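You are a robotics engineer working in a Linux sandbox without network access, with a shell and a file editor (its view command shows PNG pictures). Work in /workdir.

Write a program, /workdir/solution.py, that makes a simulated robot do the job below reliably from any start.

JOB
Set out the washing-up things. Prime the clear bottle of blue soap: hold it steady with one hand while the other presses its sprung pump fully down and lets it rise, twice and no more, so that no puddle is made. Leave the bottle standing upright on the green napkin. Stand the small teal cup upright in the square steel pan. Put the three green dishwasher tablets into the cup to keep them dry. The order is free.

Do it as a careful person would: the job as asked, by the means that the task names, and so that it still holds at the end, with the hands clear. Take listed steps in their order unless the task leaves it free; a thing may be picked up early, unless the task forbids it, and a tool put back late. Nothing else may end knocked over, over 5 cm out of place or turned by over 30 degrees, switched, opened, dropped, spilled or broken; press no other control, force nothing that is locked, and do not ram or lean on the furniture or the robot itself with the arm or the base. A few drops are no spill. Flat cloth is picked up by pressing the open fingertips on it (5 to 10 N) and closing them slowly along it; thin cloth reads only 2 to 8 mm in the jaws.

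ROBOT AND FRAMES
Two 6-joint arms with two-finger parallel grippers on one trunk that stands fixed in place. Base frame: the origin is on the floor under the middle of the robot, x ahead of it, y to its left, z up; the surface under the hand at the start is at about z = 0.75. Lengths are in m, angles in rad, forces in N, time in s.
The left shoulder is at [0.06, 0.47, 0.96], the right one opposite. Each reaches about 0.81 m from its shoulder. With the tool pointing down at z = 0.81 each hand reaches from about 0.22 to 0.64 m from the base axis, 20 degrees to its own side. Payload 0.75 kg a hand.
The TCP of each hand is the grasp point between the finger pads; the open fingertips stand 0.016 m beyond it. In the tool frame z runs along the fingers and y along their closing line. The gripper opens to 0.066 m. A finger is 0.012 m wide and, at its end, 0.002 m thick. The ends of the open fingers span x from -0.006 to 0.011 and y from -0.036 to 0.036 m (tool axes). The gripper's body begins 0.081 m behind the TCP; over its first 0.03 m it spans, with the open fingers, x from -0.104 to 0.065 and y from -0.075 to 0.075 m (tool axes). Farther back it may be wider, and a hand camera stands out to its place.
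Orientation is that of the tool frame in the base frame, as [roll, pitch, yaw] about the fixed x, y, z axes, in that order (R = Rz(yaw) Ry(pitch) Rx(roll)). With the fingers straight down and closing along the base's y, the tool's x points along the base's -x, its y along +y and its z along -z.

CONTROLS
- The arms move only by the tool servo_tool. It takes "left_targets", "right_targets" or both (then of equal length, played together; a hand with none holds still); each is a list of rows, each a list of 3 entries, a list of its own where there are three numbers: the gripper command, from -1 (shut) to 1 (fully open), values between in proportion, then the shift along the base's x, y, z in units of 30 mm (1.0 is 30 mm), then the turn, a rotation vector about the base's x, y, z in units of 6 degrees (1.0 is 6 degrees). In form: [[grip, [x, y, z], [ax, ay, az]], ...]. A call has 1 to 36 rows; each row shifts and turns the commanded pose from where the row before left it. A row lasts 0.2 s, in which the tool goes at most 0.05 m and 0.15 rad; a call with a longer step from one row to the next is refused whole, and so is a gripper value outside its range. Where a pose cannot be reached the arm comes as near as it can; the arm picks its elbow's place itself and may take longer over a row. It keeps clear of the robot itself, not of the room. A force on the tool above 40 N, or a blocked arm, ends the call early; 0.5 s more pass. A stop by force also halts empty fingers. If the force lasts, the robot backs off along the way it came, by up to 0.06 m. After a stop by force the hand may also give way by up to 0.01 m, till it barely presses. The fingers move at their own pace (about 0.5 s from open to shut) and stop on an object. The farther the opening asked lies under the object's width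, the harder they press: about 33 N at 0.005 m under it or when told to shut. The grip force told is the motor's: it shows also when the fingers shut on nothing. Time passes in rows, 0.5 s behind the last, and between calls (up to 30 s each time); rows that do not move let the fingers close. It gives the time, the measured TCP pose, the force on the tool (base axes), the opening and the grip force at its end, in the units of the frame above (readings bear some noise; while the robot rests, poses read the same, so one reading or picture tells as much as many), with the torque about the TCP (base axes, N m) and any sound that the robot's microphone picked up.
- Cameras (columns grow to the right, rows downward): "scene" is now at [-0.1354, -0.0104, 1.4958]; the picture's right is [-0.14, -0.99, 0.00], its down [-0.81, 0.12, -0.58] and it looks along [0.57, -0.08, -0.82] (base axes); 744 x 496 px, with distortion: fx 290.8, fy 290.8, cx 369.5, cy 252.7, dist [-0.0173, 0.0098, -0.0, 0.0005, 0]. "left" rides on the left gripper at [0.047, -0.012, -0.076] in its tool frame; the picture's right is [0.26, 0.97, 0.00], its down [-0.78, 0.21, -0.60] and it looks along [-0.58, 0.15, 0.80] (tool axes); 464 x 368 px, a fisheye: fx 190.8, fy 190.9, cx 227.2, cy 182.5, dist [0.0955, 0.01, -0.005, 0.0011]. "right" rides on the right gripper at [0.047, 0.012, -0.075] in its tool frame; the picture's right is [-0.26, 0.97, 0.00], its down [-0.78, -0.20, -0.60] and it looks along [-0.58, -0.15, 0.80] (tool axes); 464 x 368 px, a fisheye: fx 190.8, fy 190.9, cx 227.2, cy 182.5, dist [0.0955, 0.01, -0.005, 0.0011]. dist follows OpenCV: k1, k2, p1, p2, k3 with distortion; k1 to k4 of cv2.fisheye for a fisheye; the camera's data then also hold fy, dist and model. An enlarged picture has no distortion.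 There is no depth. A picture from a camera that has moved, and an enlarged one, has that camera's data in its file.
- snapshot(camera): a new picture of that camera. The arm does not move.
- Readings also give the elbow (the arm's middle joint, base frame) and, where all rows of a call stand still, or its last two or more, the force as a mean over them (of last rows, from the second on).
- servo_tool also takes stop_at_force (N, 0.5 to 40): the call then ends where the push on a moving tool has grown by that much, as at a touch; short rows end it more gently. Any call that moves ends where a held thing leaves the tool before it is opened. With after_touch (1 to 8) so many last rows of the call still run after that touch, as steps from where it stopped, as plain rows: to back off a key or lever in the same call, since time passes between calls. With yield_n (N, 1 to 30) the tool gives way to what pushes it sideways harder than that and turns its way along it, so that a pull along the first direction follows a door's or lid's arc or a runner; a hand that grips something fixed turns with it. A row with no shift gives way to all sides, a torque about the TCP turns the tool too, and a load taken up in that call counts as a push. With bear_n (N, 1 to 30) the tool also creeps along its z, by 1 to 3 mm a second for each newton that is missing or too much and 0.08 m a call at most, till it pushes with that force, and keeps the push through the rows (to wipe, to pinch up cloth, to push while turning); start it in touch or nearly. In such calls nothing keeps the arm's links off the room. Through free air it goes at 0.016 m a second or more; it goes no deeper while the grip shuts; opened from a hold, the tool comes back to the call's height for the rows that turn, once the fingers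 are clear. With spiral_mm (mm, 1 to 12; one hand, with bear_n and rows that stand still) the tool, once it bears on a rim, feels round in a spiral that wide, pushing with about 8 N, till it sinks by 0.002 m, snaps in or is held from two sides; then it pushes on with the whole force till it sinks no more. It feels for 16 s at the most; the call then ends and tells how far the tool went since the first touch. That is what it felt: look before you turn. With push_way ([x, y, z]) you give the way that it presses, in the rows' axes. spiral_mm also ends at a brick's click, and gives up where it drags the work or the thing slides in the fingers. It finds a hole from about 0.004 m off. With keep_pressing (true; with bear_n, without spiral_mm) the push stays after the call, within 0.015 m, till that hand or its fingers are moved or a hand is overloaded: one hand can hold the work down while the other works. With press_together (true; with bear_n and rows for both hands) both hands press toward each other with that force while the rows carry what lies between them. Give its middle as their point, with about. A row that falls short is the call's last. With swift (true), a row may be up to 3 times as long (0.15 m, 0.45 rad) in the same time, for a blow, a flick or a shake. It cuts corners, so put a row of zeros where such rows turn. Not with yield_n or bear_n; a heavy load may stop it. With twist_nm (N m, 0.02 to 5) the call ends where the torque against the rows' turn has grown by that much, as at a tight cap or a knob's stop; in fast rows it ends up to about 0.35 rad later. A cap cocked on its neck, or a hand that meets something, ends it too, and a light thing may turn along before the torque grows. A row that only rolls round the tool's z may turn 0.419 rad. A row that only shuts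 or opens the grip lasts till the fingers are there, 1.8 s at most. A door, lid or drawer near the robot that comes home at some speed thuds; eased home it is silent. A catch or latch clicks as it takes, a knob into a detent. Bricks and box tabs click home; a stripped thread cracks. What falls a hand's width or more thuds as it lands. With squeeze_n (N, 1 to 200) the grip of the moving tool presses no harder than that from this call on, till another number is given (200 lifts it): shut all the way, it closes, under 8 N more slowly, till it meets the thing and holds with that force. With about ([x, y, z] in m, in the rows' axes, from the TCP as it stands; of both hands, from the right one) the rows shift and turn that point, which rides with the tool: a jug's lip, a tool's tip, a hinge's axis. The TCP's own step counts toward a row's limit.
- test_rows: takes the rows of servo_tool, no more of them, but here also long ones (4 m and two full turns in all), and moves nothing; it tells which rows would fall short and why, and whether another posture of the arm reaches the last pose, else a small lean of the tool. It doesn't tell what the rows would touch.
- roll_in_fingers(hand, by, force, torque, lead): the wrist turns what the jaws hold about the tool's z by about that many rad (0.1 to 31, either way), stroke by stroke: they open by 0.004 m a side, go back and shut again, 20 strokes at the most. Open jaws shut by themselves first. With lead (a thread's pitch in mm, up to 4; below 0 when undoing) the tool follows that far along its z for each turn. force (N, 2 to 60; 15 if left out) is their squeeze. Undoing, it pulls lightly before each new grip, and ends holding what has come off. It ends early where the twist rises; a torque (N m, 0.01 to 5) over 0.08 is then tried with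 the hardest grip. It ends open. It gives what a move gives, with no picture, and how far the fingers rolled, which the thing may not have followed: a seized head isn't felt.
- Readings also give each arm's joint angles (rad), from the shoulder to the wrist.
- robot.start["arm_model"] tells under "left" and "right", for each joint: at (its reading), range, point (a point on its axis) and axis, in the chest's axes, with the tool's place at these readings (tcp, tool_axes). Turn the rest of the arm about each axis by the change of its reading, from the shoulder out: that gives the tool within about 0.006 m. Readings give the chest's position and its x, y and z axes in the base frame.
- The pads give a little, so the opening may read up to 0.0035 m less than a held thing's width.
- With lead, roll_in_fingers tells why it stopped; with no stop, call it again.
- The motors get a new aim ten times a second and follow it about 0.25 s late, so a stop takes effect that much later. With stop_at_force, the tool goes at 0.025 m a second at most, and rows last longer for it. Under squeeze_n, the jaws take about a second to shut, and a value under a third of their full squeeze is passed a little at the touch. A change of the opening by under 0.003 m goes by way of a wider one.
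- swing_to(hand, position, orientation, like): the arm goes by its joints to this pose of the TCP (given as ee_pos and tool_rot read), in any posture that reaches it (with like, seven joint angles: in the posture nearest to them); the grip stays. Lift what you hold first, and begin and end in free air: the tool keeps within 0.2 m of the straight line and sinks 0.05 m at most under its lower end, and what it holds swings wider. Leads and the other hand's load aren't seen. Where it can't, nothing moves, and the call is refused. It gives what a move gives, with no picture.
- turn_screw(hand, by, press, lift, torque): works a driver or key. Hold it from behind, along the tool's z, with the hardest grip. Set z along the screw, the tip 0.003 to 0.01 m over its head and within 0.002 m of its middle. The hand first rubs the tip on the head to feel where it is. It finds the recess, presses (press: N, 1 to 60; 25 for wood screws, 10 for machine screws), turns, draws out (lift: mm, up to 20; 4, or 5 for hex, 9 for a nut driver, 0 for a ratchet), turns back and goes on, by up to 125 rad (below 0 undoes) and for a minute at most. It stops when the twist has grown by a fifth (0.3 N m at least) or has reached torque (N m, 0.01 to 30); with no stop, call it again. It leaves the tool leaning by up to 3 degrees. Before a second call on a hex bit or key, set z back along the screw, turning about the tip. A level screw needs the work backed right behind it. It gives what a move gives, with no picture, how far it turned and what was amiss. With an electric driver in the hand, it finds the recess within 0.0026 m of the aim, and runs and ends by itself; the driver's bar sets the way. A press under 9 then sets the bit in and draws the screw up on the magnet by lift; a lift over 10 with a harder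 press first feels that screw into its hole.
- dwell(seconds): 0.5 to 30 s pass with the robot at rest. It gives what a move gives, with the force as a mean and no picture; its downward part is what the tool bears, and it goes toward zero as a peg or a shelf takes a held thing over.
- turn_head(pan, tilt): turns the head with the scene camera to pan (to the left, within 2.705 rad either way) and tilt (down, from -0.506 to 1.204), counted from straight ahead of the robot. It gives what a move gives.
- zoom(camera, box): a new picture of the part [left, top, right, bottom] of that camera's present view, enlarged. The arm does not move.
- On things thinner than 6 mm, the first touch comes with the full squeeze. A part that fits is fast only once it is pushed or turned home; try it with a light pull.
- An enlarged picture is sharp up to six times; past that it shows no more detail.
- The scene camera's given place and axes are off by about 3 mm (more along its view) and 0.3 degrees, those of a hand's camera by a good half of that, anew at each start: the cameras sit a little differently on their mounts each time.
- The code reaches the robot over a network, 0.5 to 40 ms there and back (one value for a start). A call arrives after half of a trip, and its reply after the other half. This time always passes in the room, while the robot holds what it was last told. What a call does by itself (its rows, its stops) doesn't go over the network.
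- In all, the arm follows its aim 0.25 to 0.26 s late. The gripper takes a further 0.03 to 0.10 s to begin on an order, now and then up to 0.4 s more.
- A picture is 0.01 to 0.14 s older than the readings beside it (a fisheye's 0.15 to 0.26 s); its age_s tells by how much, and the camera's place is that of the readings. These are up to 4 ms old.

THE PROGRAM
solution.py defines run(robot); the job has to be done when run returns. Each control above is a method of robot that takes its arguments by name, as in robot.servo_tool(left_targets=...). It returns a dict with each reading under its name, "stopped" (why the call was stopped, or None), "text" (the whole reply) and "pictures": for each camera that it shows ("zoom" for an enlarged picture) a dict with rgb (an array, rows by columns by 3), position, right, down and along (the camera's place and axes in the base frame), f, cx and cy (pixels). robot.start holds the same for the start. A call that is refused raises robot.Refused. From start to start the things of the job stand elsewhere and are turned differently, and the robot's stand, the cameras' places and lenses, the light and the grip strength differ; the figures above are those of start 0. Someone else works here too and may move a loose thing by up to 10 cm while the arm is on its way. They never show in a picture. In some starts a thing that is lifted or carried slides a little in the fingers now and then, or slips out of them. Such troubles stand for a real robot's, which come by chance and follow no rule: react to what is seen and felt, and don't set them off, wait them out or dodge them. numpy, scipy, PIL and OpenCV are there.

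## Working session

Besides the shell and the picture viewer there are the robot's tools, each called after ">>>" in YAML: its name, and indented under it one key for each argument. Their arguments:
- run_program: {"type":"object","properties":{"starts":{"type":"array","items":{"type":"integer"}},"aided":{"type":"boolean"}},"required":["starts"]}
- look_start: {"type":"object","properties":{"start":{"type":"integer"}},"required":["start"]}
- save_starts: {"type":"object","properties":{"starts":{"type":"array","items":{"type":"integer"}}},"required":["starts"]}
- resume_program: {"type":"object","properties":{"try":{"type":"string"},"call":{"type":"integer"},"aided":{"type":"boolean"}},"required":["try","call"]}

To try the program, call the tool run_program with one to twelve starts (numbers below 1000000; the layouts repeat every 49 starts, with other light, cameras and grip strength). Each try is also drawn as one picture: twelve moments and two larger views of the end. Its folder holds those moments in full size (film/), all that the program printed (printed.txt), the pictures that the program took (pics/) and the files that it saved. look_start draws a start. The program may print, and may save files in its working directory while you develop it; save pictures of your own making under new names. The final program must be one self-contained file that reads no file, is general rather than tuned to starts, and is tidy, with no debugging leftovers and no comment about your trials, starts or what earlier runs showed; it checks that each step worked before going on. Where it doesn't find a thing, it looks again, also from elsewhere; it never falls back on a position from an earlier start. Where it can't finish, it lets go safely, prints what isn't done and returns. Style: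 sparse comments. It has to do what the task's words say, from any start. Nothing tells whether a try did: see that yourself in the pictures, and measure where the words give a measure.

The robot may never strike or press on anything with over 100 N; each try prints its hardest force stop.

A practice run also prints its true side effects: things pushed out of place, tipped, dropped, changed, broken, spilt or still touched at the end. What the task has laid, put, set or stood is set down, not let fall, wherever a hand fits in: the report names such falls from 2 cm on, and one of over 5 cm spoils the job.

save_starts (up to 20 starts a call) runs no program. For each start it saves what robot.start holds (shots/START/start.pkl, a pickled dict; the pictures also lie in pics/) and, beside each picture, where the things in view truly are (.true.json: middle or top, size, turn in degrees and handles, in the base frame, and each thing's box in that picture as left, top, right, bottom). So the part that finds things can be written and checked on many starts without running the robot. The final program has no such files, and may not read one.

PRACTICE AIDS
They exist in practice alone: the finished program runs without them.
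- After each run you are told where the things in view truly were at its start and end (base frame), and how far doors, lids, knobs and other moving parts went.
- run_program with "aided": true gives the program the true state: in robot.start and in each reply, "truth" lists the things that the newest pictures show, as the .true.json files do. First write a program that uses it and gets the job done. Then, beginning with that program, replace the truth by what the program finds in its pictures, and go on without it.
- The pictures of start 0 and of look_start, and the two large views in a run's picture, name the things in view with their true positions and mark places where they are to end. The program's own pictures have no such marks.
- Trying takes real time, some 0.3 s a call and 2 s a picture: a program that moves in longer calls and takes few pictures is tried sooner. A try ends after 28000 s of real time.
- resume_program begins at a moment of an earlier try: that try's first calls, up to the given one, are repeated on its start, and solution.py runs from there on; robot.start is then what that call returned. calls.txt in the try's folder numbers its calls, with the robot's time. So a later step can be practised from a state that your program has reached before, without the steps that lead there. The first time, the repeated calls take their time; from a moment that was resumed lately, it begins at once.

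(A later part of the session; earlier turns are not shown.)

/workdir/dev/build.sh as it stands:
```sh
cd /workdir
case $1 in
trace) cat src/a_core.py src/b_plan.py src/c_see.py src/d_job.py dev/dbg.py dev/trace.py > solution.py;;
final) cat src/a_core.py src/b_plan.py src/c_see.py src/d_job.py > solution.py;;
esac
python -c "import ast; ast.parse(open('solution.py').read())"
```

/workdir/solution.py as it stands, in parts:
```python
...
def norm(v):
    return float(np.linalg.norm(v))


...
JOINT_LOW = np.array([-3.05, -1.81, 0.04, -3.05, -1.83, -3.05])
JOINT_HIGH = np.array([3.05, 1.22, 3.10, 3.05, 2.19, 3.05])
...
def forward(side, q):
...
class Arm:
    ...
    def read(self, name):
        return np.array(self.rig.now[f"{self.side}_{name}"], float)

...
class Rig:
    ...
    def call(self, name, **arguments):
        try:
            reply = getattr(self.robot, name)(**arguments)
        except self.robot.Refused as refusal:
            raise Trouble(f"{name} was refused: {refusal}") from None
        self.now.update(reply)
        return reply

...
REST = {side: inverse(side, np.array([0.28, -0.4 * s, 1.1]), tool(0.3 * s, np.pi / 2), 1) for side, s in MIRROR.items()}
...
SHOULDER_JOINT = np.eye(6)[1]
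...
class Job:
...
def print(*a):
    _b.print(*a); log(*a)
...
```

View /workdir/runs/079_start3131/film.png

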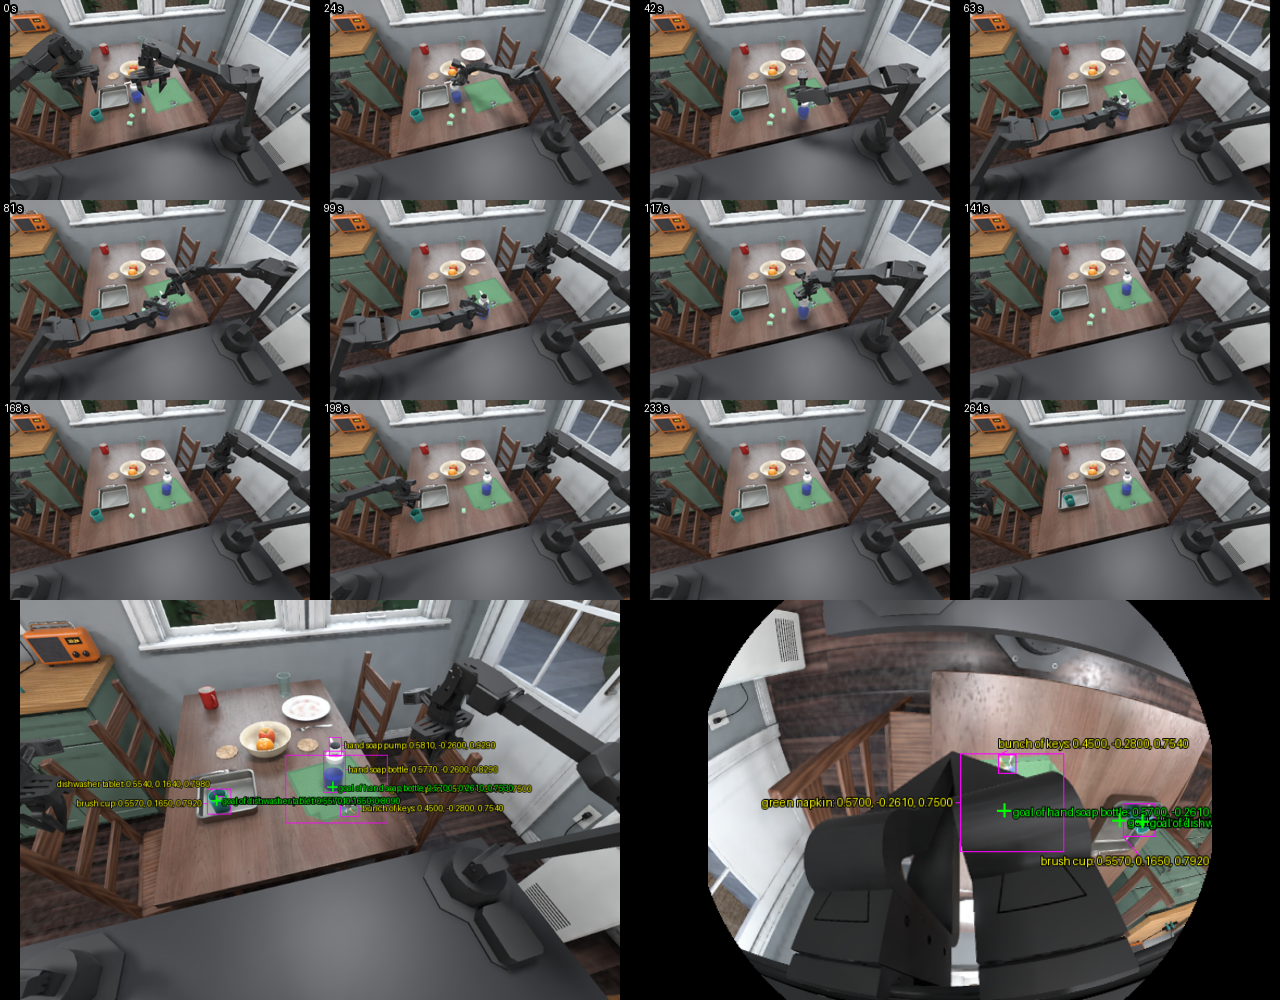

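```bash
cd /workdir; sh dev/build.sh final; wc -l solution.py; md5sum solution.py; tail -25 solution.py; grep -n "#" solution.py | cut -c1-140; ls runs | grep -E "start4[0-9]{3}$" | head
```

```text
1539 solution.py
0f2f340e89ecce2b6d1099c1006994dc  solution.py
                  f"{self.stowed} of 3 tablets are in the cup": self.stowed == 3,
                  "the cup does not stand in the pan": layout.cup is not None and layout.in_pan(layout.cup)}
        lost = [f"{name} was not found" for name in self.missing()]
        return [text for text, done in checks.items() if not done] + lost

    def run(self):
        for attempt in range(40):
            try:
                self.clear_hands()
                if attempt == 0:
                    for arm in self.arms.values():
                        arm.find_mount()
                self.survey()
                step = self.next_step()
                if not step:
                    break
                step()
            except Trouble as trouble:
                print(f"Looking again: {trouble}.")
        undone = self.undone()
        print("Not done: " + "; ".join(undone) + "." if undone else "Done.")


def run(robot):
    Job(robot).run()
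58:# ---------------------------------------------------------------- arms
296:# ---------------------------------------------------------------- pictures
481:# ---------------------------------------------------------------- the things
482:# A pose is [x, y, z, lean about x, lean about y, yaw] of the collar's middle, the cup's rim or a tablet's top.
487:TABLET_SIZES = (TABLET, TABLET[[0, 2, 1]], TABLET[[1, 2, 0]])  # flat, on edge, on end
566:# ---------------------------------------------------------------- planning
573:# Near full stretch the joints' friction reads as a large force, the more so under a load.
929:# ---------------------------------------------------------------- finding the things
1122:# ---------------------------------------------------------------- the job
1154:    # Moving and looking
1249:    # Carrying
1288:        if np.isfinite(slide):  # by the measured height, as a push could work the pump or ruck the napkin
1329:                    goal = place  # to be taken anew from here
1336:            if not arm.empty:  # however badly it is held, put it back
1353:    # Priming
1408:    # Tablets
1446:    # Choosing the next step
```

>>> run_program:
  starts: [4018,4019,4020,4021,4022,4023,4024,4025,4026,4027,4028,4029]
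  aided: false

```text
start 4018: the program ran to its end; ended at 259 s after 235 calls; force stops 0; side effects: none; picture: runs/080_start4018/film.png
truly, at the start (base frame, m): hand soap bottle middle [0.389, -0.027, 0.828], turned 178.0 degrees; hand soap pump middle [0.389, -0.023, 0.928], slid to -0.0 (shut 0.0, open 0.013); green napkin middle [0.52, -0.26, 0.75], its own corners [[0.647, -0.091, 0.75], [0.35, -0.133, 0.75], [0.392, -0.43, 0.75], [0.689, -0.388, 0.75]], 100% lying open; brush cup middle [0.4, 0.25, 0.788], turned 180.0 degrees; cakepan top [0.55, 0.14, 0.754], turned 180.0 degrees; dishwasher tablet middle [0.396, 0.129, 0.758], turned -81.0 degrees; dishwasher tablet middle [0.312, 0.131, 0.758], turned -93.0 degrees; dishwasher tablet middle [0.299, 0.016, 0.758], turned -5.0 degrees; bunch of keys middle [0.4, -0.28, 0.754], turned -150.0 degrees; cake pan middle [0.55, 0.14, 0.772], turned 180.0 degrees
truly, at the end (base frame, m): hand soap bottle middle [0.516, -0.257, 0.829], turned 89.0 degrees; hand soap pump middle [0.52, -0.257, 0.929], slid to -0.0 (shut 0.0, open 0.013); green napkin middle [0.52, -0.26, 0.75], its own corners [[0.648, -0.091, 0.75], [0.352, -0.134, 0.75], [0.392, -0.43, 0.75], [0.689, -0.388, 0.75]], 100% lying open; brush cup middle [0.506, 0.164, 0.792], turned 177.0 degrees; cakepan top [0.55, 0.14, 0.754], turned 180.0 degrees; dishwasher tablet middle [0.504, 0.161, 0.798], turned 129.0 degrees; dishwasher tablet middle [0.507, 0.163, 0.766], turned -48.0 degrees; dishwasher tablet middle [0.508, 0.163, 0.782], turned -43.0 degrees; bunch of keys middle [0.4, -0.281, 0.754], turned -150.0 degrees
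truly, parts that move: hand soap pump slides from 0 (shut) to 13 (open) mm: -0 at the start, -0 to 13 on the way, -0 at the end
Done.

start 4019: the program ran to its end; ended at 287 s after 261 calls; force stops 0; side effects: none; picture: runs/080_start4019/film.png
truly, at the start (base frame, m): hand soap bottle middle [0.515, -0.031, 0.828], turned -162.0 degrees; hand soap pump middle [0.514, -0.027, 0.928], slid to -0.0 (shut 0.0, open 0.013); green napkin middle [0.52, -0.26, 0.75], its own corners [[0.647, -0.091, 0.75], [0.35, -0.133, 0.75], [0.392, -0.43, 0.75], [0.689, -0.388, 0.75]], 100% lying open; brush cup middle [0.4, 0.25, 0.788], turned 180.0 degrees; cakepan top [0.55, 0.14, 0.754], turned 180.0 degrees; dishwasher tablet middle [0.285, 0.128, 0.758], turned -102.0 degrees; dishwasher tablet middle [0.314, 0.054, 0.758], turned -68.0 degrees; dishwasher tablet middle [0.399, 0.086, 0.758], turned 147.0 degrees; bunch of keys middle [0.4, -0.28, 0.754], turned -150.0 degrees
truly, at the end (base frame, m): hand soap bottle middle [0.52, -0.269, 0.829], turned 10.0 degrees; hand soap pump middle [0.52, -0.273, 0.929], slid to -0.0 (shut 0.0, open 0.013); green napkin middle [0.519, -0.26, 0.75], its own corners [[0.647, -0.091, 0.75], [0.35, -0.133, 0.75], [0.392, -0.429, 0.75], [0.689, -0.388, 0.75]], 100% lying open; brush cup middle [0.512, 0.17, 0.792], turned 175.0 degrees; cakepan top [0.55, 0.14, 0.754], turned 180.0 degrees; dishwasher tablet middle [0.512, 0.172, 0.766], turned -39.0 degrees; dishwasher tablet middle [0.51, 0.17, 0.782], turned -44.0 degrees; dishwasher tablet middle [0.512, 0.17, 0.798], turned 136.0 degrees; bunch of keys middle [0.4, -0.28, 0.754], turned -150.0 degrees
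truly, parts that move: hand soap pump slides from 0 (shut) to 13 (open) mm: -0 at the start, -0 to 13 on the way, -0 at the end
Done.

start 4020: the program ran to its end; ended at 223 s after 244 calls; force stops 0; side effects: tab is still touched; picture: runs/080_start4020/film.png
truly, at the start (base frame, m): hand soap bottle middle [0.385, -0.018, 0.828], turned 156.0 degrees; hand soap pump middle [0.387, -0.014, 0.928], slid to -0.0 (shut 0.0, open 0.013); green napkin middle [0.52, -0.26, 0.75], its own corners [[0.647, -0.091, 0.75], [0.35, -0.133, 0.75], [0.392, -0.429, 0.75], [0.689, -0.388, 0.75]], 100% lying open; brush cup middle [0.4, 0.25, 0.788], turned 180.0 degrees; cakepan top [0.55, 0.14, 0.754], turned -180.0 degrees; dishwasher tablet middle [0.26, 0.149, 0.758], turned 44.0 degrees; dishwasher tablet middle [0.283, 0.063, 0.758], turned 88.0 degrees; dishwasher tablet middle [0.416, 0.104, 0.758], turned -82.0 degrees; cake pan middle [0.55, 0.14, 0.772], turned -180.0 degrees; bunch of keys middle [0.4, -0.28, 0.754], turned -150.0 degrees
truly, at the end (base frame, m): hand soap bottle middle [0.524, -0.26, 0.829], turned 89.0 degrees; hand soap pump middle [0.528, -0.26, 0.929], slid to -0.0 (shut 0.0, open 0.013); green napkin middle [0.52, -0.26, 0.75], its own corners [[0.647, -0.091, 0.75], [0.35, -0.133, 0.75], [0.392, -0.429, 0.75], [0.689, -0.388, 0.75]], 100% lying open; brush cup middle [0.401, 0.251, 0.788], turned 179.0 degrees; cakepan top [0.55, 0.14, 0.754], turned -180.0 degrees; dishwasher tablet middle [0.399, 0.25, 0.778], turned 148.0 degrees; dishwasher tablet middle [0.402, 0.25, 0.762], turned 132.0 degrees; dishwasher tablet middle [0.431, 0.084, 0.935], turned -65.0 degrees; cake pan middle [0.55, 0.14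, 0.772], turned -180.0 degrees; fork middle [0.71, 0.2, 0.756], turned -180.0 degrees; bunch of keys middle [0.4, -0.28, 0.754], turned -150.0 degrees; orange middle [0.784, -0.029, 0.793], turned -180.0 degrees
truly, parts that move: hand soap pump slides from 0 (shut) to 13 (open) mm: -0 at the start, -0 to 13 on the way, -0 at the end
y there; nothing moved.
Looking again: swing_to was refused: it found no way there; nothing moved.
Looking again: swing_to was refused: it found no way there; nothing moved.
Looking again: swing_to was refused: it found no way there; nothing moved.
Looking again: swing_to was refused: it found no way there; nothing moved.
Looking again: swing_to was refused: it found no way there; nothing moved.
Looking again: swing_to was refused: it found no way there; nothing moved.
Looking again: swing_to was refused: it found no way there; nothing moved.
Looking again: swing_to was refused: it found no way there; nothing moved.
Looking again: swing_to was refused: it found no way there; nothing moved.
Looking again: swing_to was refused: it found no way there; nothing moved.
Looking again: swing_to was refused: it found no way there; nothing moved.
Looking again: swing_to was refused: it found no way there; nothing moved.
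Looking again: swing_to was refused: it found no way there; nothing moved.
Looking again: swing_to was refused: it found no way there; nothing moved.
Looking again: swing_to was refused: it found no way there; nothing moved.
Looking again: swing_to was refused: it found no way there; nothing moved.
Looking again: swing_to was refused: it found no way there; nothing moved.
Looking again: swing_to was refused: it found no way there; nothing moved.
Looking again: swing_to was refused: it found no way there; nothing moved.
Looking again: swing_to was refused: it found no way there; nothing moved.
Looking again: swing_to was refused: it found no way there; nothing moved.
Looking again: swing_to was refused: it found no way there; nothing moved.
Looking again: swing_to was refused: it found no way there; nothing moved.
Looking again: swing_to was refused: it found no way there; nothing moved.
Looking again: swing_to was refused: it found no way there; nothing moved.
Looking again: swing_to was refused: it found no way there; nothing moved.
Looking again: swing_to was refused: it found no way there; nothing moved.
Looking again: swing_to was refused: it found no way there; nothing moved.
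Looking again: swing_to was refused: it found no way there; nothing moved.
Looking again: swing_to was refused: it found no way there; nothing moved.
Looking again: swing_to was refused: it found no way there; nothing moved.
Looking again: swing_to was refused: it found no way there; nothing moved.
Not done: 2 of 3 tablets are in the cup; the cup does not stand in the pan.

start 4021: the program ran to its end; ended at 297 s after 274 calls; force stops 0; side effects: none; picture: runs/080_start4021/film.png
truly, at the start (base frame, m): hand soap bottle middle [0.375, -0.015, 0.828], turned 168.0 degrees; hand soap pump middle [0.376, -0.011, 0.928], slid to -0.0 (shut 0.0, open 0.013); green napkin middle [0.52, -0.26, 0.75], its own corners [[0.647, -0.091, 0.75], [0.35, -0.133, 0.75], [0.392, -0.43, 0.75], [0.689, -0.388, 0.75]], 100% lying open; brush cup middle [0.4, 0.25, 0.788], turned 180.0 degrees; cakepan top [0.55, 0.14, 0.754], turned 180.0 degrees; dishwasher tablet middle [0.289, 0.13, 0.758], turned 31.0 degrees; dishwasher tablet middle [0.294, 0.032, 0.758], turned -157.0 degrees; dishwasher tablet middle [0.502, -0.029, 0.758], turned -138.0 degrees; bunch of keys middle [0.4, -0.28, 0.754], turned -150.0 degrees; cake pan middle [0.55, 0.14, 0.772], turned 180.0 degrees
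truly, at the end (base frame, m): hand soap bottle middle [0.524, -0.255, 0.829], turned 91.0 degrees; hand soap pump middle [0.528, -0.255, 0.929], slid to -0.0 (shut 0.0, open 0.013); green napkin middle [0.52, -0.26, 0.75], its own corners [[0.647, -0.091, 0.75], [0.35, -0.134, 0.75], [0.392, -0.429, 0.75], [0.689, -0.388, 0.75]], 100% lying open; brush cup middle [0.507, 0.165, 0.792], turned 175.0 degrees; cakepan top [0.55, 0.14, 0.754], turned 180.0 degrees; dishwasher tablet middle [0.505, 0.165, 0.766], turned -35.0 degrees; dishwasher tablet middle [0.504, 0.168, 0.782], turned 139.0 degrees; dishwasher tablet middle [0.506, 0.167, 0.798], turned 134.0 degrees; bunch of keys middle [0.4, -0.28, 0.754], turned -150.0 degrees
truly, parts that move: hand soap pump slides from 0 (shut) to 13 (open) mm: -0 at the start, -0 to 13 on the way, -0 at the end
Done.

start 4022: the program ran to its end; ended at 290 s after 269 calls; force stops 0; side effects: none; picture: runs/080_start4022/film.png
truly, at the start (base frame, m): hand soap bottle middle [0.47, -0.032, 0.828], turned -51.0 degrees; hand soap pump middle [0.467, -0.035, 0.928], slid to -0.0 (shut 0.0, open 0.013); green napkin middle [0.52, -0.26, 0.75], its own corners [[0.647, -0.091, 0.75], [0.35, -0.133, 0.75], [0.392, -0.43, 0.75], [0.689, -0.388, 0.75]], 100% lying open; brush cup middle [0.4, 0.25, 0.788], turned 180.0 degrees; cakepan top [0.55, 0.14, 0.754], turned 180.0 degrees; dishwasher tablet middle [0.415, 0.129, 0.758], turned -78.0 degrees; dishwasher tablet middle [0.248, 0.19, 0.758], turned -55.0 degrees; dishwasher tablet middle [0.354, -0.022, 0.758], turned 134.0 degrees; cake pan middle [0.55, 0.14, 0.772], turned 180.0 degrees; bunch of keys middle [0.4, -0.28, 0.754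], turned -150.0 degrees
truly, at the end (base frame, m): hand soap bottle middle [0.519, -0.264, 0.829], turned 10.0 degrees; hand soap pump middle [0.519, -0.268, 0.929], slid to -0.0 (shut 0.0, open 0.013); green napkin middle [0.52, -0.26, 0.75], its own corners [[0.647, -0.091, 0.75], [0.351, -0.133, 0.75], [0.392, -0.429, 0.75], [0.689, -0.388, 0.75]], 100% lying open; brush cup middle [0.511, 0.169, 0.792], turned 177.0 degrees; cakepan top [0.55, 0.14, 0.754], turned 180.0 degrees; dishwasher tablet middle [0.511, 0.167, 0.798], turned -43.0 degrees; dishwasher tablet middle [0.511, 0.169, 0.766], turned -44.0 degrees; dishwasher tablet middle [0.51, 0.171, 0.782], turned 121.0 degrees; bunch of keys middle [0.4, -0.28, 0.754], turned -150.0 degrees
truly, parts that move: hand soap pump slides from 0 (shut) to 13 (open) mm: -0 at the start, -0 to 13 on the way, -0 at the end
Done.

start 4023: the program ran to its end; ended at 259 s after 246 calls; force stops 0; side effects: none; picture: runs/080_start4023/film.png
truly, at the start (base frame, m): hand soap bottle middle [0.399, 0.015, 0.828], turned -96.0 degrees; hand soap pump middle [0.395, 0.015, 0.928], slid to -0.0 (shut 0.0, open 0.013); green napkin middle [0.52, -0.21, 0.75], its own corners [[0.647, -0.041, 0.75], [0.35, -0.083, 0.75], [0.392, -0.379, 0.75], [0.689, -0.338, 0.75]], 100% lying open; brush cup middle [0.4, 0.3, 0.788], turned 180.0 degrees; cakepan top [0.55, 0.19, 0.754], turned -180.0 degrees; dishwasher tablet middle [0.279, 0.187, 0.758], turned 17.0 degrees; dishwasher tablet middle [0.29, 0.023, 0.758], turned 107.0 degrees; dishwasher tablet middle [0.413, 0.09, 0.758], turned -170.0 degrees; bunch of keys middle [0.4, -0.23, 0.754], turned -150.0 degrees; cake pan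 middle [0.55, 0.19, 0.772], turned -180.0 degrees
truly, at the end (base frame, m): hand soap bottle middle [0.52, -0.212, 0.829], turned 11.0 degrees; hand soap pump middle [0.521, -0.216, 0.929], slid to -0.0 (shut 0.0, open 0.013); green napkin middle [0.52, -0.21, 0.75], its own corners [[0.647, -0.041, 0.75], [0.35, -0.083, 0.75], [0.392, -0.379, 0.75], [0.689, -0.338, 0.75]], 100% lying open; brush cup middle [0.53, 0.197, 0.792], turned 176.0 degrees; cakepan top [0.55, 0.19, 0.754], turned -180.0 degrees; dishwasher tablet middle [0.532, 0.199, 0.782], turned -25.0 degrees; dishwasher tablet middle [0.53, 0.197, 0.766], turned 157.0 degrees; dishwasher tablet middle [0.533, 0.196, 0.798], turned -21.0 degrees; bunch of keys middle [0.4, -0.23, 0.754], turned -150.0 degrees
truly, parts that move: hand soap pump slides from 0 (shut) to 13 (open) mm: -0 at the start, -0 to 13 on the way, -0 at the end
Done.

start 4024: the program ran to its end; ended at 333 s after 289 calls; force stops 0; side effects: none; picture: runs/080_start4024/film.png
truly, at the start (base frame, m): hand soap bottle middle [0.425, 0.062, 0.828], turned 179.0 degrees; hand soap pump middle [0.425, 0.066, 0.928], slid to -0.0 (shut 0.0, open 0.013); green napkin middle [0.57, -0.21, 0.75], its own corners [[0.697, -0.041, 0.75], [0.4, -0.083, 0.75], [0.442, -0.38, 0.75], [0.739, -0.338, 0.75]], 100% lying open; brush cup middle [0.45, 0.3, 0.788], turned 180.0 degrees; cakepan top [0.6, 0.19, 0.754], turned 180.0 degrees; dishwasher tablet middle [0.358, 0.191, 0.758], turned 137.0 degrees; dishwasher tablet middle [0.341, 0.091, 0.758], turned -57.0 degrees; dishwasher tablet middle [0.565, 0.052, 0.758], turned -157.0 degrees; bunch of keys middle [0.45, -0.23, 0.754], turned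 -150.0 degrees
truly, at the end (base frame, m): hand soap bottle middle [0.57, -0.217, 0.829], turned 109.0 degrees; hand soap pump middle [0.574, -0.216, 0.929], slid to -0.0 (shut 0.0, open 0.013); green napkin middle [0.57, -0.211, 0.75], its own corners [[0.698, -0.042, 0.75], [0.402, -0.085, 0.75], [0.442, -0.379, 0.75], [0.739, -0.339, 0.75]], 100% lying open; brush cup middle [0.557, 0.211, 0.792], turned 170.0 degrees; cakepan top [0.6, 0.19, 0.754], turned 180.0 degrees; dishwasher tablet middle [0.556, 0.212, 0.766], turned 148.0 degrees; dishwasher tablet middle [0.554, 0.213, 0.782], turned -44.0 degrees; dishwasher tablet middle [0.556, 0.215, 0.798], turned -34.0 degrees; bunch of keys middle [0.45, -0.23, 0.754], turned -151.0 degrees
truly, parts that move: hand soap pump slides from 0 (shut) to 13 (open) mm: -0 at the start, -0 to 13 on the way, -0 at the end
Looking again: the cup is not in the fingers.
Done.

start 4025: the program ran to its end; ended at 284 s after 263 calls; force stops 0; side effects: none; picture: runs/080_start4025/film.png
truly, at the start (base frame, m): hand soap bottle middle [0.483, -0.078, 0.828], turned -4.0 degrees; hand soap pump middle [0.483, -0.082, 0.928], slid to -0.0 (shut 0.0, open 0.013); green napkin middle [0.52, -0.31, 0.75], its own corners [[0.647, -0.141, 0.75], [0.35, -0.183, 0.75], [0.392, -0.479, 0.75], [0.689, -0.438, 0.75]], 100% lying open; brush cup middle [0.4, 0.2, 0.788], turned 180.0 degrees; cakepan top [0.55, 0.09, 0.754], turned -180.0 degrees; dishwasher tablet middle [0.305, 0.084, 0.758], turned -133.0 degrees; dishwasher tablet middle [0.415, 0.028, 0.758], turned 97.0 degrees; dishwasher tablet middle [0.365, -0.047, 0.758], turned -116.0 degrees; bunch of keys middle [0.4, -0.33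, 0.754], turned -150.0 degrees; cake pan middle [0.55, 0.09, 0.772], turned -180.0 degrees
truly, at the end (base frame, m): hand soap bottle middle [0.512, -0.308, 0.829], turned 10.0 degrees; hand soap pump middle [0.513, -0.312, 0.929], slid to -0.0 (shut 0.0, open 0.013); green napkin middle [0.52, -0.31, 0.75], its own corners [[0.647, -0.141, 0.75], [0.35, -0.183, 0.75], [0.392, -0.479, 0.75], [0.689, -0.438, 0.75]], 100% lying open; brush cup middle [0.511, 0.127, 0.792], turned 173.0 degrees; cakepan top [0.55, 0.09, 0.754], turned -180.0 degrees; dishwasher tablet middle [0.513, 0.125, 0.766], turned -45.0 degrees; dishwasher tablet middle [0.51, 0.128, 0.798], turned 137.0 degrees; dishwasher tablet middle [0.51, 0.127, 0.782], turned -28.0 degrees; bunch of keys middle [0.4, -0.33, 0.754], turned -150.0 degrees
truly, parts that move: hand soap pump slides from 0 (shut) to 13 (open) mm: -0 at the start, -0 to 13 on the way, -0 at the end
Done.

start 4026: the program ran to its end; ended at 250 s after 233 calls; force stops 0; side effects: none; picture: runs/080_start4026/film.png
truly, at the start (base frame, m): hand soap bottle middle [0.487, -0.03, 0.828], turned 36.0 degrees; hand soap pump middle [0.489, -0.033, 0.928], slid to -0.0 (shut 0.0, open 0.013); green napkin middle [0.52, -0.26, 0.75], its own corners [[0.647, -0.091, 0.75], [0.35, -0.133, 0.75], [0.392, -0.43, 0.75], [0.689, -0.388, 0.75]], 100% lying open; brush cup middle [0.4, 0.25, 0.788], turned 180.0 degrees; cakepan top [0.55, 0.14, 0.754], turned 180.0 degrees; dishwasher tablet middle [0.408, 0.12, 0.758], turned 76.0 degrees; dishwasher tablet middle [0.365, 0.03, 0.758], turned 171.0 degrees; dishwasher tablet middle [0.357, -0.02, 0.758], turned 148.0 degrees; bunch of keys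 middle [0.4, -0.28, 0.754], turned -150.0 degrees; cake pan middle [0.55, 0.14, 0.772], turned 180.0 degrees
truly, at the end (base frame, m): hand soap bottle middle [0.52, -0.261, 0.829], turned 13.0 degrees; hand soap pump middle [0.521, -0.265, 0.929], slid to -0.0 (shut 0.0, open 0.013); green napkin middle [0.519, -0.26, 0.75], its own corners [[0.647, -0.091, 0.75], [0.35, -0.133, 0.75], [0.392, -0.429, 0.75], [0.689, -0.388, 0.75]], 100% lying open; brush cup middle [0.525, 0.159, 0.792], turned 177.0 degrees; cakepan top [0.55, 0.14, 0.754], turned 180.0 degrees; dishwasher tablet middle [0.525, 0.159, 0.798], turned 138.0 degrees; dishwasher tablet middle [0.524, 0.16, 0.766], turned -19.0 degrees; dishwasher tablet middle [0.525, 0.159, 0.782], turned 110.0 degrees; bunch of keys middle [0.4, -0.28, 0.754], turned -150.0 degrees
truly, parts that move: hand soap pump slides from 0 (shut) to 13 (open) mm: -0 at the start, -0 to 13 on the way, -0 at the end
Done.

start 4027: the program ran to its end; ended at 297 s after 265 calls; force stops 0; side effects: none; picture: runs/080_start4027/film.png
truly, at the start (base frame, m): hand soap bottle middle [0.461, -0.039, 0.828], turned -84.0 degrees; hand soap pump middle [0.457, -0.04, 0.928], slid to -0.0 (shut 0.0, open 0.013); green napkin middle [0.57, -0.26, 0.75], its own corners [[0.697, -0.091, 0.75], [0.4, -0.133, 0.75], [0.442, -0.43, 0.75], [0.739, -0.388, 0.75]], 100% lying open; brush cup middle [0.45, 0.25, 0.788], turned 180.0 degrees; cakepan top [0.6, 0.14, 0.754], turned 180.0 degrees; dishwasher tablet middle [0.434, 0.141, 0.758], turned 46.0 degrees; dishwasher tablet middle [0.346, -0.038, 0.758], turned -76.0 degrees; dishwasher tablet middle [0.38, 0.052, 0.758], turned 163.0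 degrees; bunch of keys middle [0.45, -0.28, 0.754], turned -150.0 degrees
truly, at the end (base frame, m): hand soap bottle middle [0.575, -0.256, 0.829], turned -31.0 degrees; hand soap pump middle [0.573, -0.259, 0.929], slid to -0.0 (shut 0.0, open 0.013); green napkin middle [0.569, -0.26, 0.75], its own corners [[0.697, -0.091, 0.75], [0.4, -0.133, 0.75], [0.442, -0.429, 0.75], [0.739, -0.388, 0.75]], 100% lying open; brush cup middle [0.57, 0.157, 0.792], turned -132.0 degrees; cakepan top [0.6, 0.14, 0.754], turned 180.0 degrees; dishwasher tablet middle [0.57, 0.156, 0.782], turned -160.0 degrees; dishwasher tablet middle [0.571, 0.16, 0.798], turned 21.0 degrees; dishwasher tablet middle [0.572, 0.156, 0.766], turned -159.0 degrees; bunch of keys middle [0.45, -0.28, 0.754], turned -150.0 degrees
truly, parts that move: hand soap pump slides from 0 (shut) to 13 (open) mm: -0 at the start, -0 to 13 on the way, -0 at the end
Done.

start 4028: the program ran to its end; ended at 257 s after 245 calls; force stops 0; side effects: none; picture: runs/080_start4028/film.png
truly, at the start (base frame, m): hand soap bottle middle [0.476, -0.089, 0.828], turned 19.0 degrees; hand soap pump middle [0.477, -0.093, 0.928], slid to -0.0 (shut 0.0, open 0.013); green napkin middle [0.57, -0.31, 0.75], its own corners [[0.697, -0.141, 0.75], [0.4, -0.183, 0.75], [0.442, -0.479, 0.75], [0.739, -0.438, 0.75]], 100% lying open; brush cup middle [0.45, 0.2, 0.788], turned 180.0 degrees; cakepan top [0.6, 0.09, 0.754], turned -180.0 degrees; dishwasher tablet middle [0.354, 0.078, 0.758], turned 8.0 degrees; dishwasher tablet middle [0.313, 0.139, 0.758], turned 85.0 degrees; dishwasher tablet middle [0.377, 0.006, 0.758], turned 148.0 degrees
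truly, at the end (base frame, m): hand soap bottle middle [0.574, -0.308, 0.829], turned -9.0 degrees; hand soap pump middle [0.574, -0.312, 0.929], slid to -0.0 (shut 0.0, open 0.013); green napkin middle [0.57, -0.31, 0.75], its own corners [[0.697, -0.141, 0.75], [0.4, -0.183, 0.75], [0.442, -0.479, 0.75], [0.739, -0.438, 0.75]], 100% lying open; brush cup middle [0.568, 0.124, 0.792], turned 154.0 degrees; cakepan top [0.6, 0.09, 0.754], turned -180.0 degrees; dishwasher tablet middle [0.566, 0.125, 0.782], turned 94.0 degrees; dishwasher tablet middle [0.57, 0.126, 0.766], turned 120.0 degrees; dishwasher tablet middle [0.568, 0.123, 0.798], turned -55.0 degrees; bunch of keys middle [0.45, -0.33, 0.754], turned -150.0 degrees
truly, parts that move: hand soap pump slides from 0 (shut) to 13 (open) mm: -0 at the start, -0 to 13 on the way, -0 at the end
Done.

start 4029: the program ran to its end; ended at 307 s after 277 calls; force stops 0; side effects: none; picture: runs/080_start4029/film.png
truly, at the start (base frame, m): hand soap bottle middle [0.585, 0.024, 0.828], turned 84.0 degrees; hand soap pump middle [0.589, 0.023, 0.928], slid to -0.0 (shut 0.0, open 0.013); green napkin middle [0.52, -0.21, 0.75], its own corners [[0.647, -0.041, 0.75], [0.35, -0.083, 0.75], [0.392, -0.38, 0.75], [0.689, -0.338, 0.75]], 100% lying open; brush cup middle [0.4, 0.3, 0.788], turned 180.0 degrees; cakepan top [0.55, 0.19, 0.754], turned 180.0 degrees; dishwasher tablet middle [0.311, 0.179, 0.758], turned -110.0 degrees; dishwasher tablet middle [0.326, 0.015, 0.758], turned 101.0 degrees; dishwasher tablet middle [0.418, 0.061, 0.758], turned -72.0 degrees; bunch of keys middle [0.4, -0.23, 0.754], turned -150.0 degrees; cake pan middle [0.55, 0.19, 0.772],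 turned 180.0 degrees
truly, at the end (base frame, m): hand soap bottle middle [0.516, -0.208, 0.829], turned 10.0 degrees; hand soap pump middle [0.516, -0.212, 0.929], slid to -0.0 (shut 0.0, open 0.013); green napkin middle [0.52, -0.21, 0.75], its own corners [[0.647, -0.041, 0.75], [0.35, -0.083, 0.75], [0.392, -0.379, 0.75], [0.689, -0.338, 0.75]], 100% lying open; brush cup middle [0.535, 0.201, 0.792], turned -174.0 degrees; cakepan top [0.55, 0.19, 0.754], turned 180.0 degrees; dishwasher tablet middle [0.536, 0.199, 0.766], turned -17.0 degrees; dishwasher tablet middle [0.537, 0.202, 0.782], turned -12.0 degrees; dishwasher tablet middle [0.539, 0.2, 0.798], turned -16.0 degrees; bunch of keys middle [0.4, -0.23, 0.754], turned -150.0 degrees
truly, parts that move: hand soap pump slides from 0 (shut) to 13 (open) mm: -0 at the start, -0 to 13 on the way, -0 at the end
Looking again: the tablet is not where it was.
Done.
```

```bash
cd /workdir; head -5 runs/080_start4020/printed.txt; wc -l runs/080_start4020/printed.txt; sed -n '190,216p;240,246p' runs/080_start4020/calls.txt | tr '\n' ';'; ls runs/080_start4020 runs/080_start4020/pics | tail -22
```

```text
Looking again: swing_to was refused: it found no way there; nothing moved.
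Looking again: swing_to was refused: it found no way there; nothing moved.
Looking again: swing_to was refused: it found no way there; nothing moved.
Looking again: swing_to was refused: it found no way there; nothing moved.
Looking again: swing_to was refused: it found no way there; nothing moved.
36 runs/080_start4020/printed.txt
190 201.7 s swing_to;191 201.7 s zoom;192 205.7 s servo_tool;193 207.6 s swing_to;194 209.4 s swing_to;195 210.1 s servo_tool;196 210.2 s zoom;197 211.8 s servo_tool;198 211.8 s zoom;199 213.1 s servo_tool;200 213.1 s zoom;201 214.1 s servo_tool;202 214.1 s zoom;203 215.1 s servo_tool;204 215.1 s zoom;205 216.1 s servo_tool;206 217.1 s servo_tool;207 218.6 s servo_tool;208 219.9 s servo_tool;209 221.2 s servo_tool;200_zoom.json
200_zoom.png
202_zoom.json
202_zoom.png
204_zoom.json
204_zoom.png
206_zoom.json
206_zoom.png
208_zoom.json
208_zoom.png
216_zoom.json
216_zoom.png
222_zoom.json
222_zoom.png
224_zoom.json
224_zoom.png
226_zoom.json
226_zoom.png
228_zoom.json
228_zoom.png
230_zoom.json
230_zoom.png
```

View /workdir/runs/080_start4020/film.png

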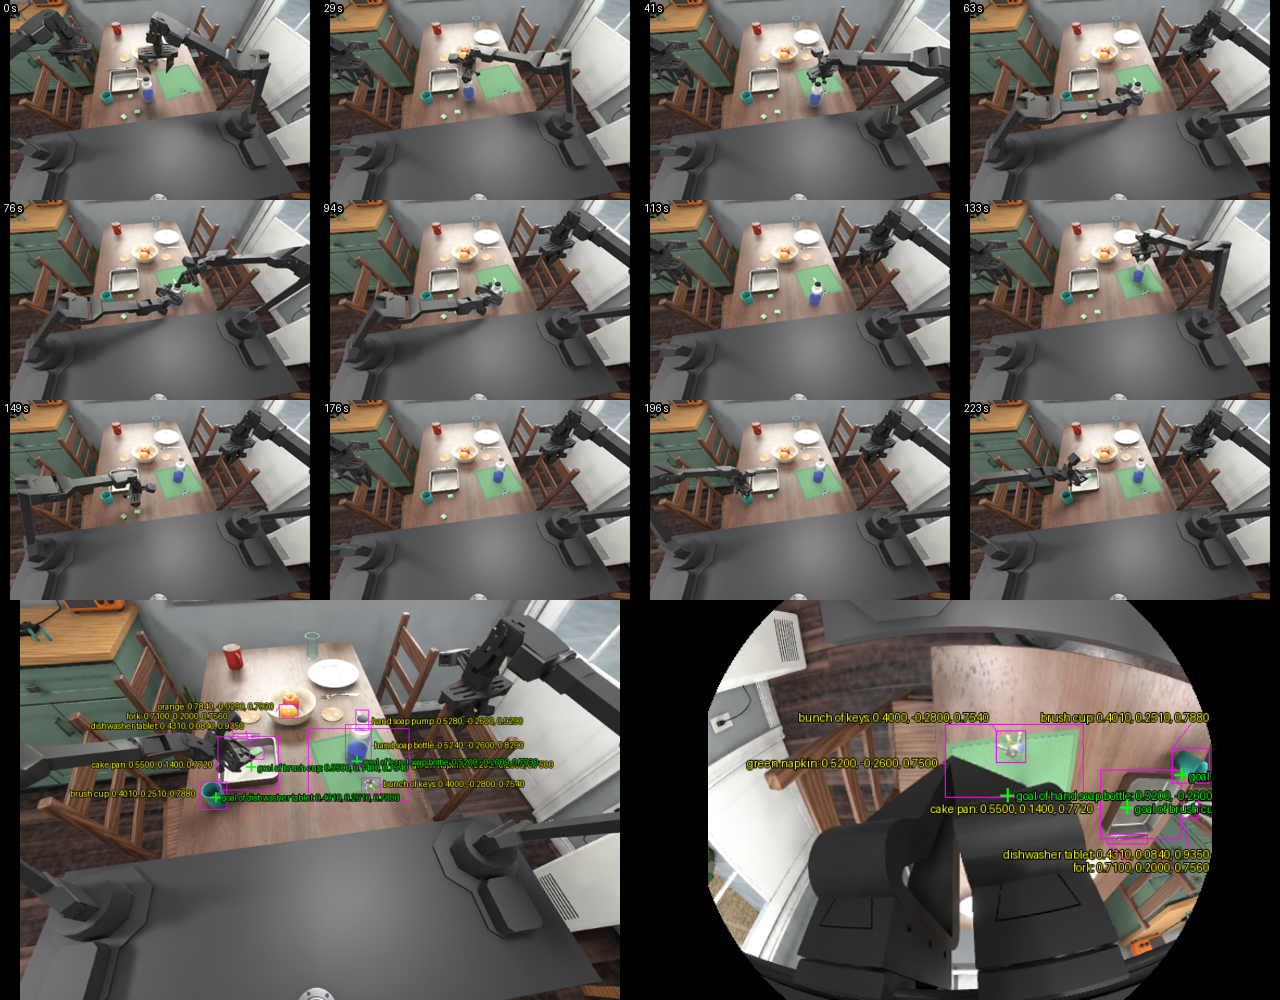

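```bash
cd /workdir; cp solution.py dev/final_080.py; sh dev/build.sh final; cat >> solution.py <<'EOF'


def run(robot):
    np.set_printoptions(precision=3, suppress=True, linewidth=200)
    start = dict(robot.dwell(seconds=0.5)); start['pictures'] = {}
    print(start['text'][:700])
    start['pictures']['scene'] = robot.snapshot(camera='scene')['pictures']['scene']
    class Proxy:
        def __getattr__(s, n): return start if n == 'start' else getattr(robot, n)
    job = Job(Proxy()); arm = job.rig.left
    print('q', arm.q, 'p', arm.p, 'fk', forward('left', arm.q)[0], 'rest', REST['left'])
    print('low', JOINT_LOW, 'high', JOINT_HIGH)
    print([j['range'] for j in robot.start['arm_model']['left']['joints']] if 'arm_model' in robot.start else list(robot.start))
EOF
```

```text
(no output)
```

>>> resume_program:
  try: "080_start4020"
  call: 209

```text
start 4020: the program crashed; ended at 222 s after 2 calls; force stops 0; side effects: tab is still touched; picture: runs/081_start4020/film.png
truly, at the start (base frame, m): hand soap bottle middle [0.385, -0.018, 0.828], turned 156.0 degrees; hand soap pump middle [0.387, -0.014, 0.928], slid to -0.0 (shut 0.0, open 0.013); green napkin middle [0.52, -0.26, 0.75], its own corners [[0.647, -0.091, 0.75], [0.35, -0.133, 0.75], [0.392, -0.429, 0.75], [0.689, -0.388, 0.75]], 100% lying open; brush cup middle [0.4, 0.25, 0.788], turned 180.0 degrees; cakepan top [0.55, 0.14, 0.754], turned -180.0 degrees; dishwasher tablet middle [0.26, 0.149, 0.758], turned 44.0 degrees; dishwasher tablet middle [0.283, 0.063, 0.758], turned 88.0 degrees; dishwasher tablet middle [0.416, 0.104, 0.758], turned -82.0 degrees; cake pan middle [0.55, 0.14, 0.772], turned -180.0 degrees; bunch of keys middle [0.4, -0.28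, 0.754], turned -150.0 degrees
truly, at the end (base frame, m): hand soap bottle middle [0.524, -0.26, 0.829], turned 89.0 degrees; hand soap pump middle [0.528, -0.26, 0.929], slid to -0.0 (shut 0.0, open 0.013); green napkin middle [0.52, -0.26, 0.75], its own corners [[0.647, -0.091, 0.75], [0.35, -0.133, 0.75], [0.392, -0.429, 0.75], [0.689, -0.388, 0.75]], 100% lying open; brush cup middle [0.401, 0.251, 0.788], turned 179.0 degrees; cakepan top [0.55, 0.14, 0.754], turned -180.0 degrees; dishwasher tablet middle [0.399, 0.25, 0.778], turned 148.0 degrees; dishwasher tablet middle [0.402, 0.25, 0.762], turned 132.0 degrees; dishwasher tablet middle [0.431, 0.084, 0.935], turned -65.0 degrees; cake pan middle [0.55, 0.14, 0.772], turned -180.0 degrees; fork middle [0.71, 0.2, 0.756], turned -180.0 degrees; bunch of keys middle [0.4, -0.28, 0.754], turned -150.0 degrees; orange middle [0.784, -0.029, 0.793], turned -180.0 degrees
truly, parts that move: hand soap pump slides from 0 (shut) to 13 (open) mm: -0 at the start, -0 to 13 on the way, -0 at the end
time: 222.1
left_ee_pos: [0.396, 0.1016, 0.9394]
left_tool_rot: [-3.129, 0.791, 2.135]
left_force: [-0.8, -3.3, -8.0]
left_mean force: [-0.65, -2.88, -8.34]
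left_torque: [-0.05, -0.33, 0.18]
left_grip_width: 0.0256
left_gripper_force: 24.2
left_joint angles: [0.756, 0.173, 0.0, 1.983, -2.409, -0.286, 2.25]
left_elbow: [0.1399, 0.3949, 1.2451]
right_ee_pos: [0.2804, -0.4002, 1.0966]
right_tool_rot: [-3.142, -0.012, -2.845]
right_force: [1.3, -0.6, -0.3]
right_mean force: [0.99, 0.3, 0.4]
right_torque: [0.03, 0.03, -0.04]
right_grip_width: 0.0
right_gripper_force: 18.7
right_joint angles: [0.307, -0.407, 0.0, 1.854, 0.0, 1.709, 0.01]
right_elbow: [-0.001, -0.489, 1.2589]
chest position: [-0.00
q [ 0.756  0.173  1.983 -2.409 -0.286  2.25 ] p [0.396 0.102 0.939] fk [0.396 0.101 0.939] rest [ 0.308 -0.416  1.849 -0.     1.708  0.008]
low [-3.05 -1.81  0.04 -3.05 -1.83 -3.05] high [3.05 1.22 3.1  3.05 2.19 3.05]
Traceback (most recent call last):
  File "solution.py", line 1552, in run
    print([j['range'] for j in robot.start['arm_model']['left']['joints']] if 'arm_model' in robot.start else list(robot.start))
                               ~~~~~~~~~~~~~~~~~~~~~~~~~~~~~~~~^^^^^^^^^^
KeyError: 'joints'
```

```bash
cd /workdir; sh dev/build.sh final; cat > dev/probe_swing.py <<'EOF'


def run(robot):
    np.set_printoptions(precision=3, suppress=True, linewidth=200)
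    start = dict(robot.dwell(seconds=0.5)); start['pictures'] = {}
    start['pictures']['scene'] = robot.snapshot(camera='scene')['pictures']['scene']
    class Proxy:
        def __getattr__(s, n): return start if n == 'start' else getattr(robot, n)
    job = Job(Proxy()); arm = job.rig.left; arm.opening = 0.0
    q0, goal = arm.q, REST['left']
    def swing(q, like=True):
        p, R = forward('left', q)
        k = dict(like=np.insert(q, 2, 0).tolist()) if like else {}
        try:
            job.rig.call("swing_to", hand='left', position=p.tolist(), orientation=Rotation.from_matrix(R).as_euler("xyz").tolist(), **k)
            return True
        except Trouble as e:
            return False
    def trial(name, q, like=True):
        ok = swing(q, like)
        print(name, q, forward('left', q)[0], 'OK' if ok else 'refused', arm.q if ok else '')
        if ok:
            back = swing(q0)
            if not back or norm(arm.q - q0) > 0.1: print('   back', back, arm.q)
    trial('shoulder', q0 - 0.25 * SHOULDER_JOINT)
    for t in (0.05, 0.1, 0.2, 0.25, 1 / 3, 0.4, 0.5, 2 / 3, 1):
        trial('t%.2f' % t, q0 + t * (goal - q0))
    trial('free', goal, False)
EOF
cat dev/probe_swing.py >> solution.py
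```

```text
(no output)
```

>>> resume_program:
  try: "080_start4020"
  call: 209

```text
start 4020: the program ran to its end; ended at 231 s after 17 calls; force stops 0; side effects: tab is still touched; tab does not stay where it was left; picture: runs/082_start4020/film.png
truly, at the start (base frame, m): hand soap bottle middle [0.385, -0.018, 0.828], turned 156.0 degrees; hand soap pump middle [0.387, -0.014, 0.928], slid to -0.0 (shut 0.0, open 0.013); green napkin middle [0.52, -0.26, 0.75], its own corners [[0.647, -0.091, 0.75], [0.35, -0.133, 0.75], [0.392, -0.429, 0.75], [0.689, -0.388, 0.75]], 100% lying open; brush cup middle [0.4, 0.25, 0.788], turned 180.0 degrees; cakepan top [0.55, 0.14, 0.754], turned -180.0 degrees; dishwasher tablet middle [0.26, 0.149, 0.758], turned 44.0 degrees; dishwasher tablet middle [0.283, 0.063, 0.758], turned 88.0 degrees; dishwasher tablet middle [0.416, 0.104, 0.758], turned -82.0 degrees; cake pan middle [0.55, 0.14, 0.772], turned -180.0 degrees; bunch of keys middle [0.4, -0.28, 0.754], turned -150.0 degrees
truly, at the end (base frame, m): hand soap bottle middle [0.524, -0.26, 0.829], turned 89.0 degrees; hand soap pump middle [0.528, -0.26, 0.929], slid to -0.0 (shut 0.0, open 0.013); green napkin middle [0.52, -0.26, 0.75], its own corners [[0.647, -0.091, 0.75], [0.35, -0.133, 0.75], [0.392, -0.429, 0.75], [0.689, -0.388, 0.75]], 100% lying open; brush cup middle [0.401, 0.251, 0.788], turned 179.0 degrees; cakepan top [0.55, 0.14, 0.754], turned -180.0 degrees; dishwasher tablet middle [0.432, 0.084, 0.934], turned -65.0 degrees; cake pan middle [0.55, 0.14, 0.772], turned -180.0 degrees; fork middle [0.71, 0.2, 0.756], turned -180.0 degrees; bunch of keys middle [0.4, -0.28, 0.754], turned -150.0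 degrees; orange middle [0.784, -0.029, 0.793], turned -180.0 degrees
truly, parts that move: hand soap pump slides from 0 (shut) to 13 (open) mm: -0 at the start, -0 to -0 on the way, -0 at the end
shoulder [ 0.756 -0.077  1.983 -2.409 -0.286  2.25 ] [0.389 0.108 1.062] OK [ 0.759 -0.037  1.981 -2.423 -0.291  2.258]
t0.05 [ 0.734  0.144  1.976 -2.289 -0.186  2.138] [0.422 0.106 0.968] OK [ 0.738  0.176  1.984 -2.302 -0.19   2.15 ]
t0.10 [ 0.711  0.114  1.97  -2.168 -0.087  2.026] [0.448 0.117 0.998] OK [ 0.714  0.155  1.983 -2.173 -0.094  2.025]
t0.20 [ 0.666  0.055  1.956 -1.927  0.113  1.802] [0.49  0.159 1.051] OK [ 0.667  0.096  1.969 -1.916  0.098  1.789]
t0.25 [ 0.644  0.026  1.949 -1.807  0.213  1.69 ] [0.506 0.186 1.072] refused 
t0.33 [ 0.607 -0.023  1.938 -1.606  0.379  1.503] [0.522 0.239 1.1  ] refused 
t0.40 [ 0.577 -0.063  1.929 -1.445  0.512  1.353] [0.525 0.284 1.113] refused 
t0.50 [ 0.532 -0.121  1.916 -1.204  0.711  1.129] [0.512 0.345 1.119] refused 
t0.67 [ 0.457 -0.22   1.894 -0.803  1.044  0.755] [0.455 0.414 1.105] refused 
t1.00 [ 0.308 -0.416  1.849  0.     1.708  0.008] [0.28 0.4  1.1 ] refused 
free [ 0.308 -0.416  1.849 -0.     1.708  0.008] [0.28 0.4  1.1 ] refused
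```

```bash
cd /workdir; python - <<'EOF'
s=open('dev/probe_swing.py').read()
a=s.index("    trial('shoulder'")
s=s[:a]+'''    tgt = q0 + (goal - q0) / 3
    for name, idx in (('q0', [0]), ('q1', [1]), ('q2', [2]), ('q3', [3]), ('q4', [4]), ('q5', [5]), ('q345', [3, 4, 5]), ('q012', [0, 1, 2]), ('q34', [3, 4]), ('q45', [4, 5]), ('q35', [3, 5]), ('q01235', [0, 1, 2, 3, 5])):
        q = q0.copy(); q[idx] = tgt[idx]
        trial(name, q)
    trial('t.2', q0 + 0.2 * (goal - q0))
    print(swing(q0 + 0.2 * (goal - q0)), swing(q0 + 0.25 * (goal - q0)), swing(q0 + 0.33 * (goal - q0)), swing(q0 + 0.66 * (goal - q0)), swing(goal), arm.q)
'''
open('dev/probe_swing2.py','w').write(s)
EOF
sh dev/build.sh final; cat dev/probe_swing2.py >> solution.py
```

```text
(no output)
```

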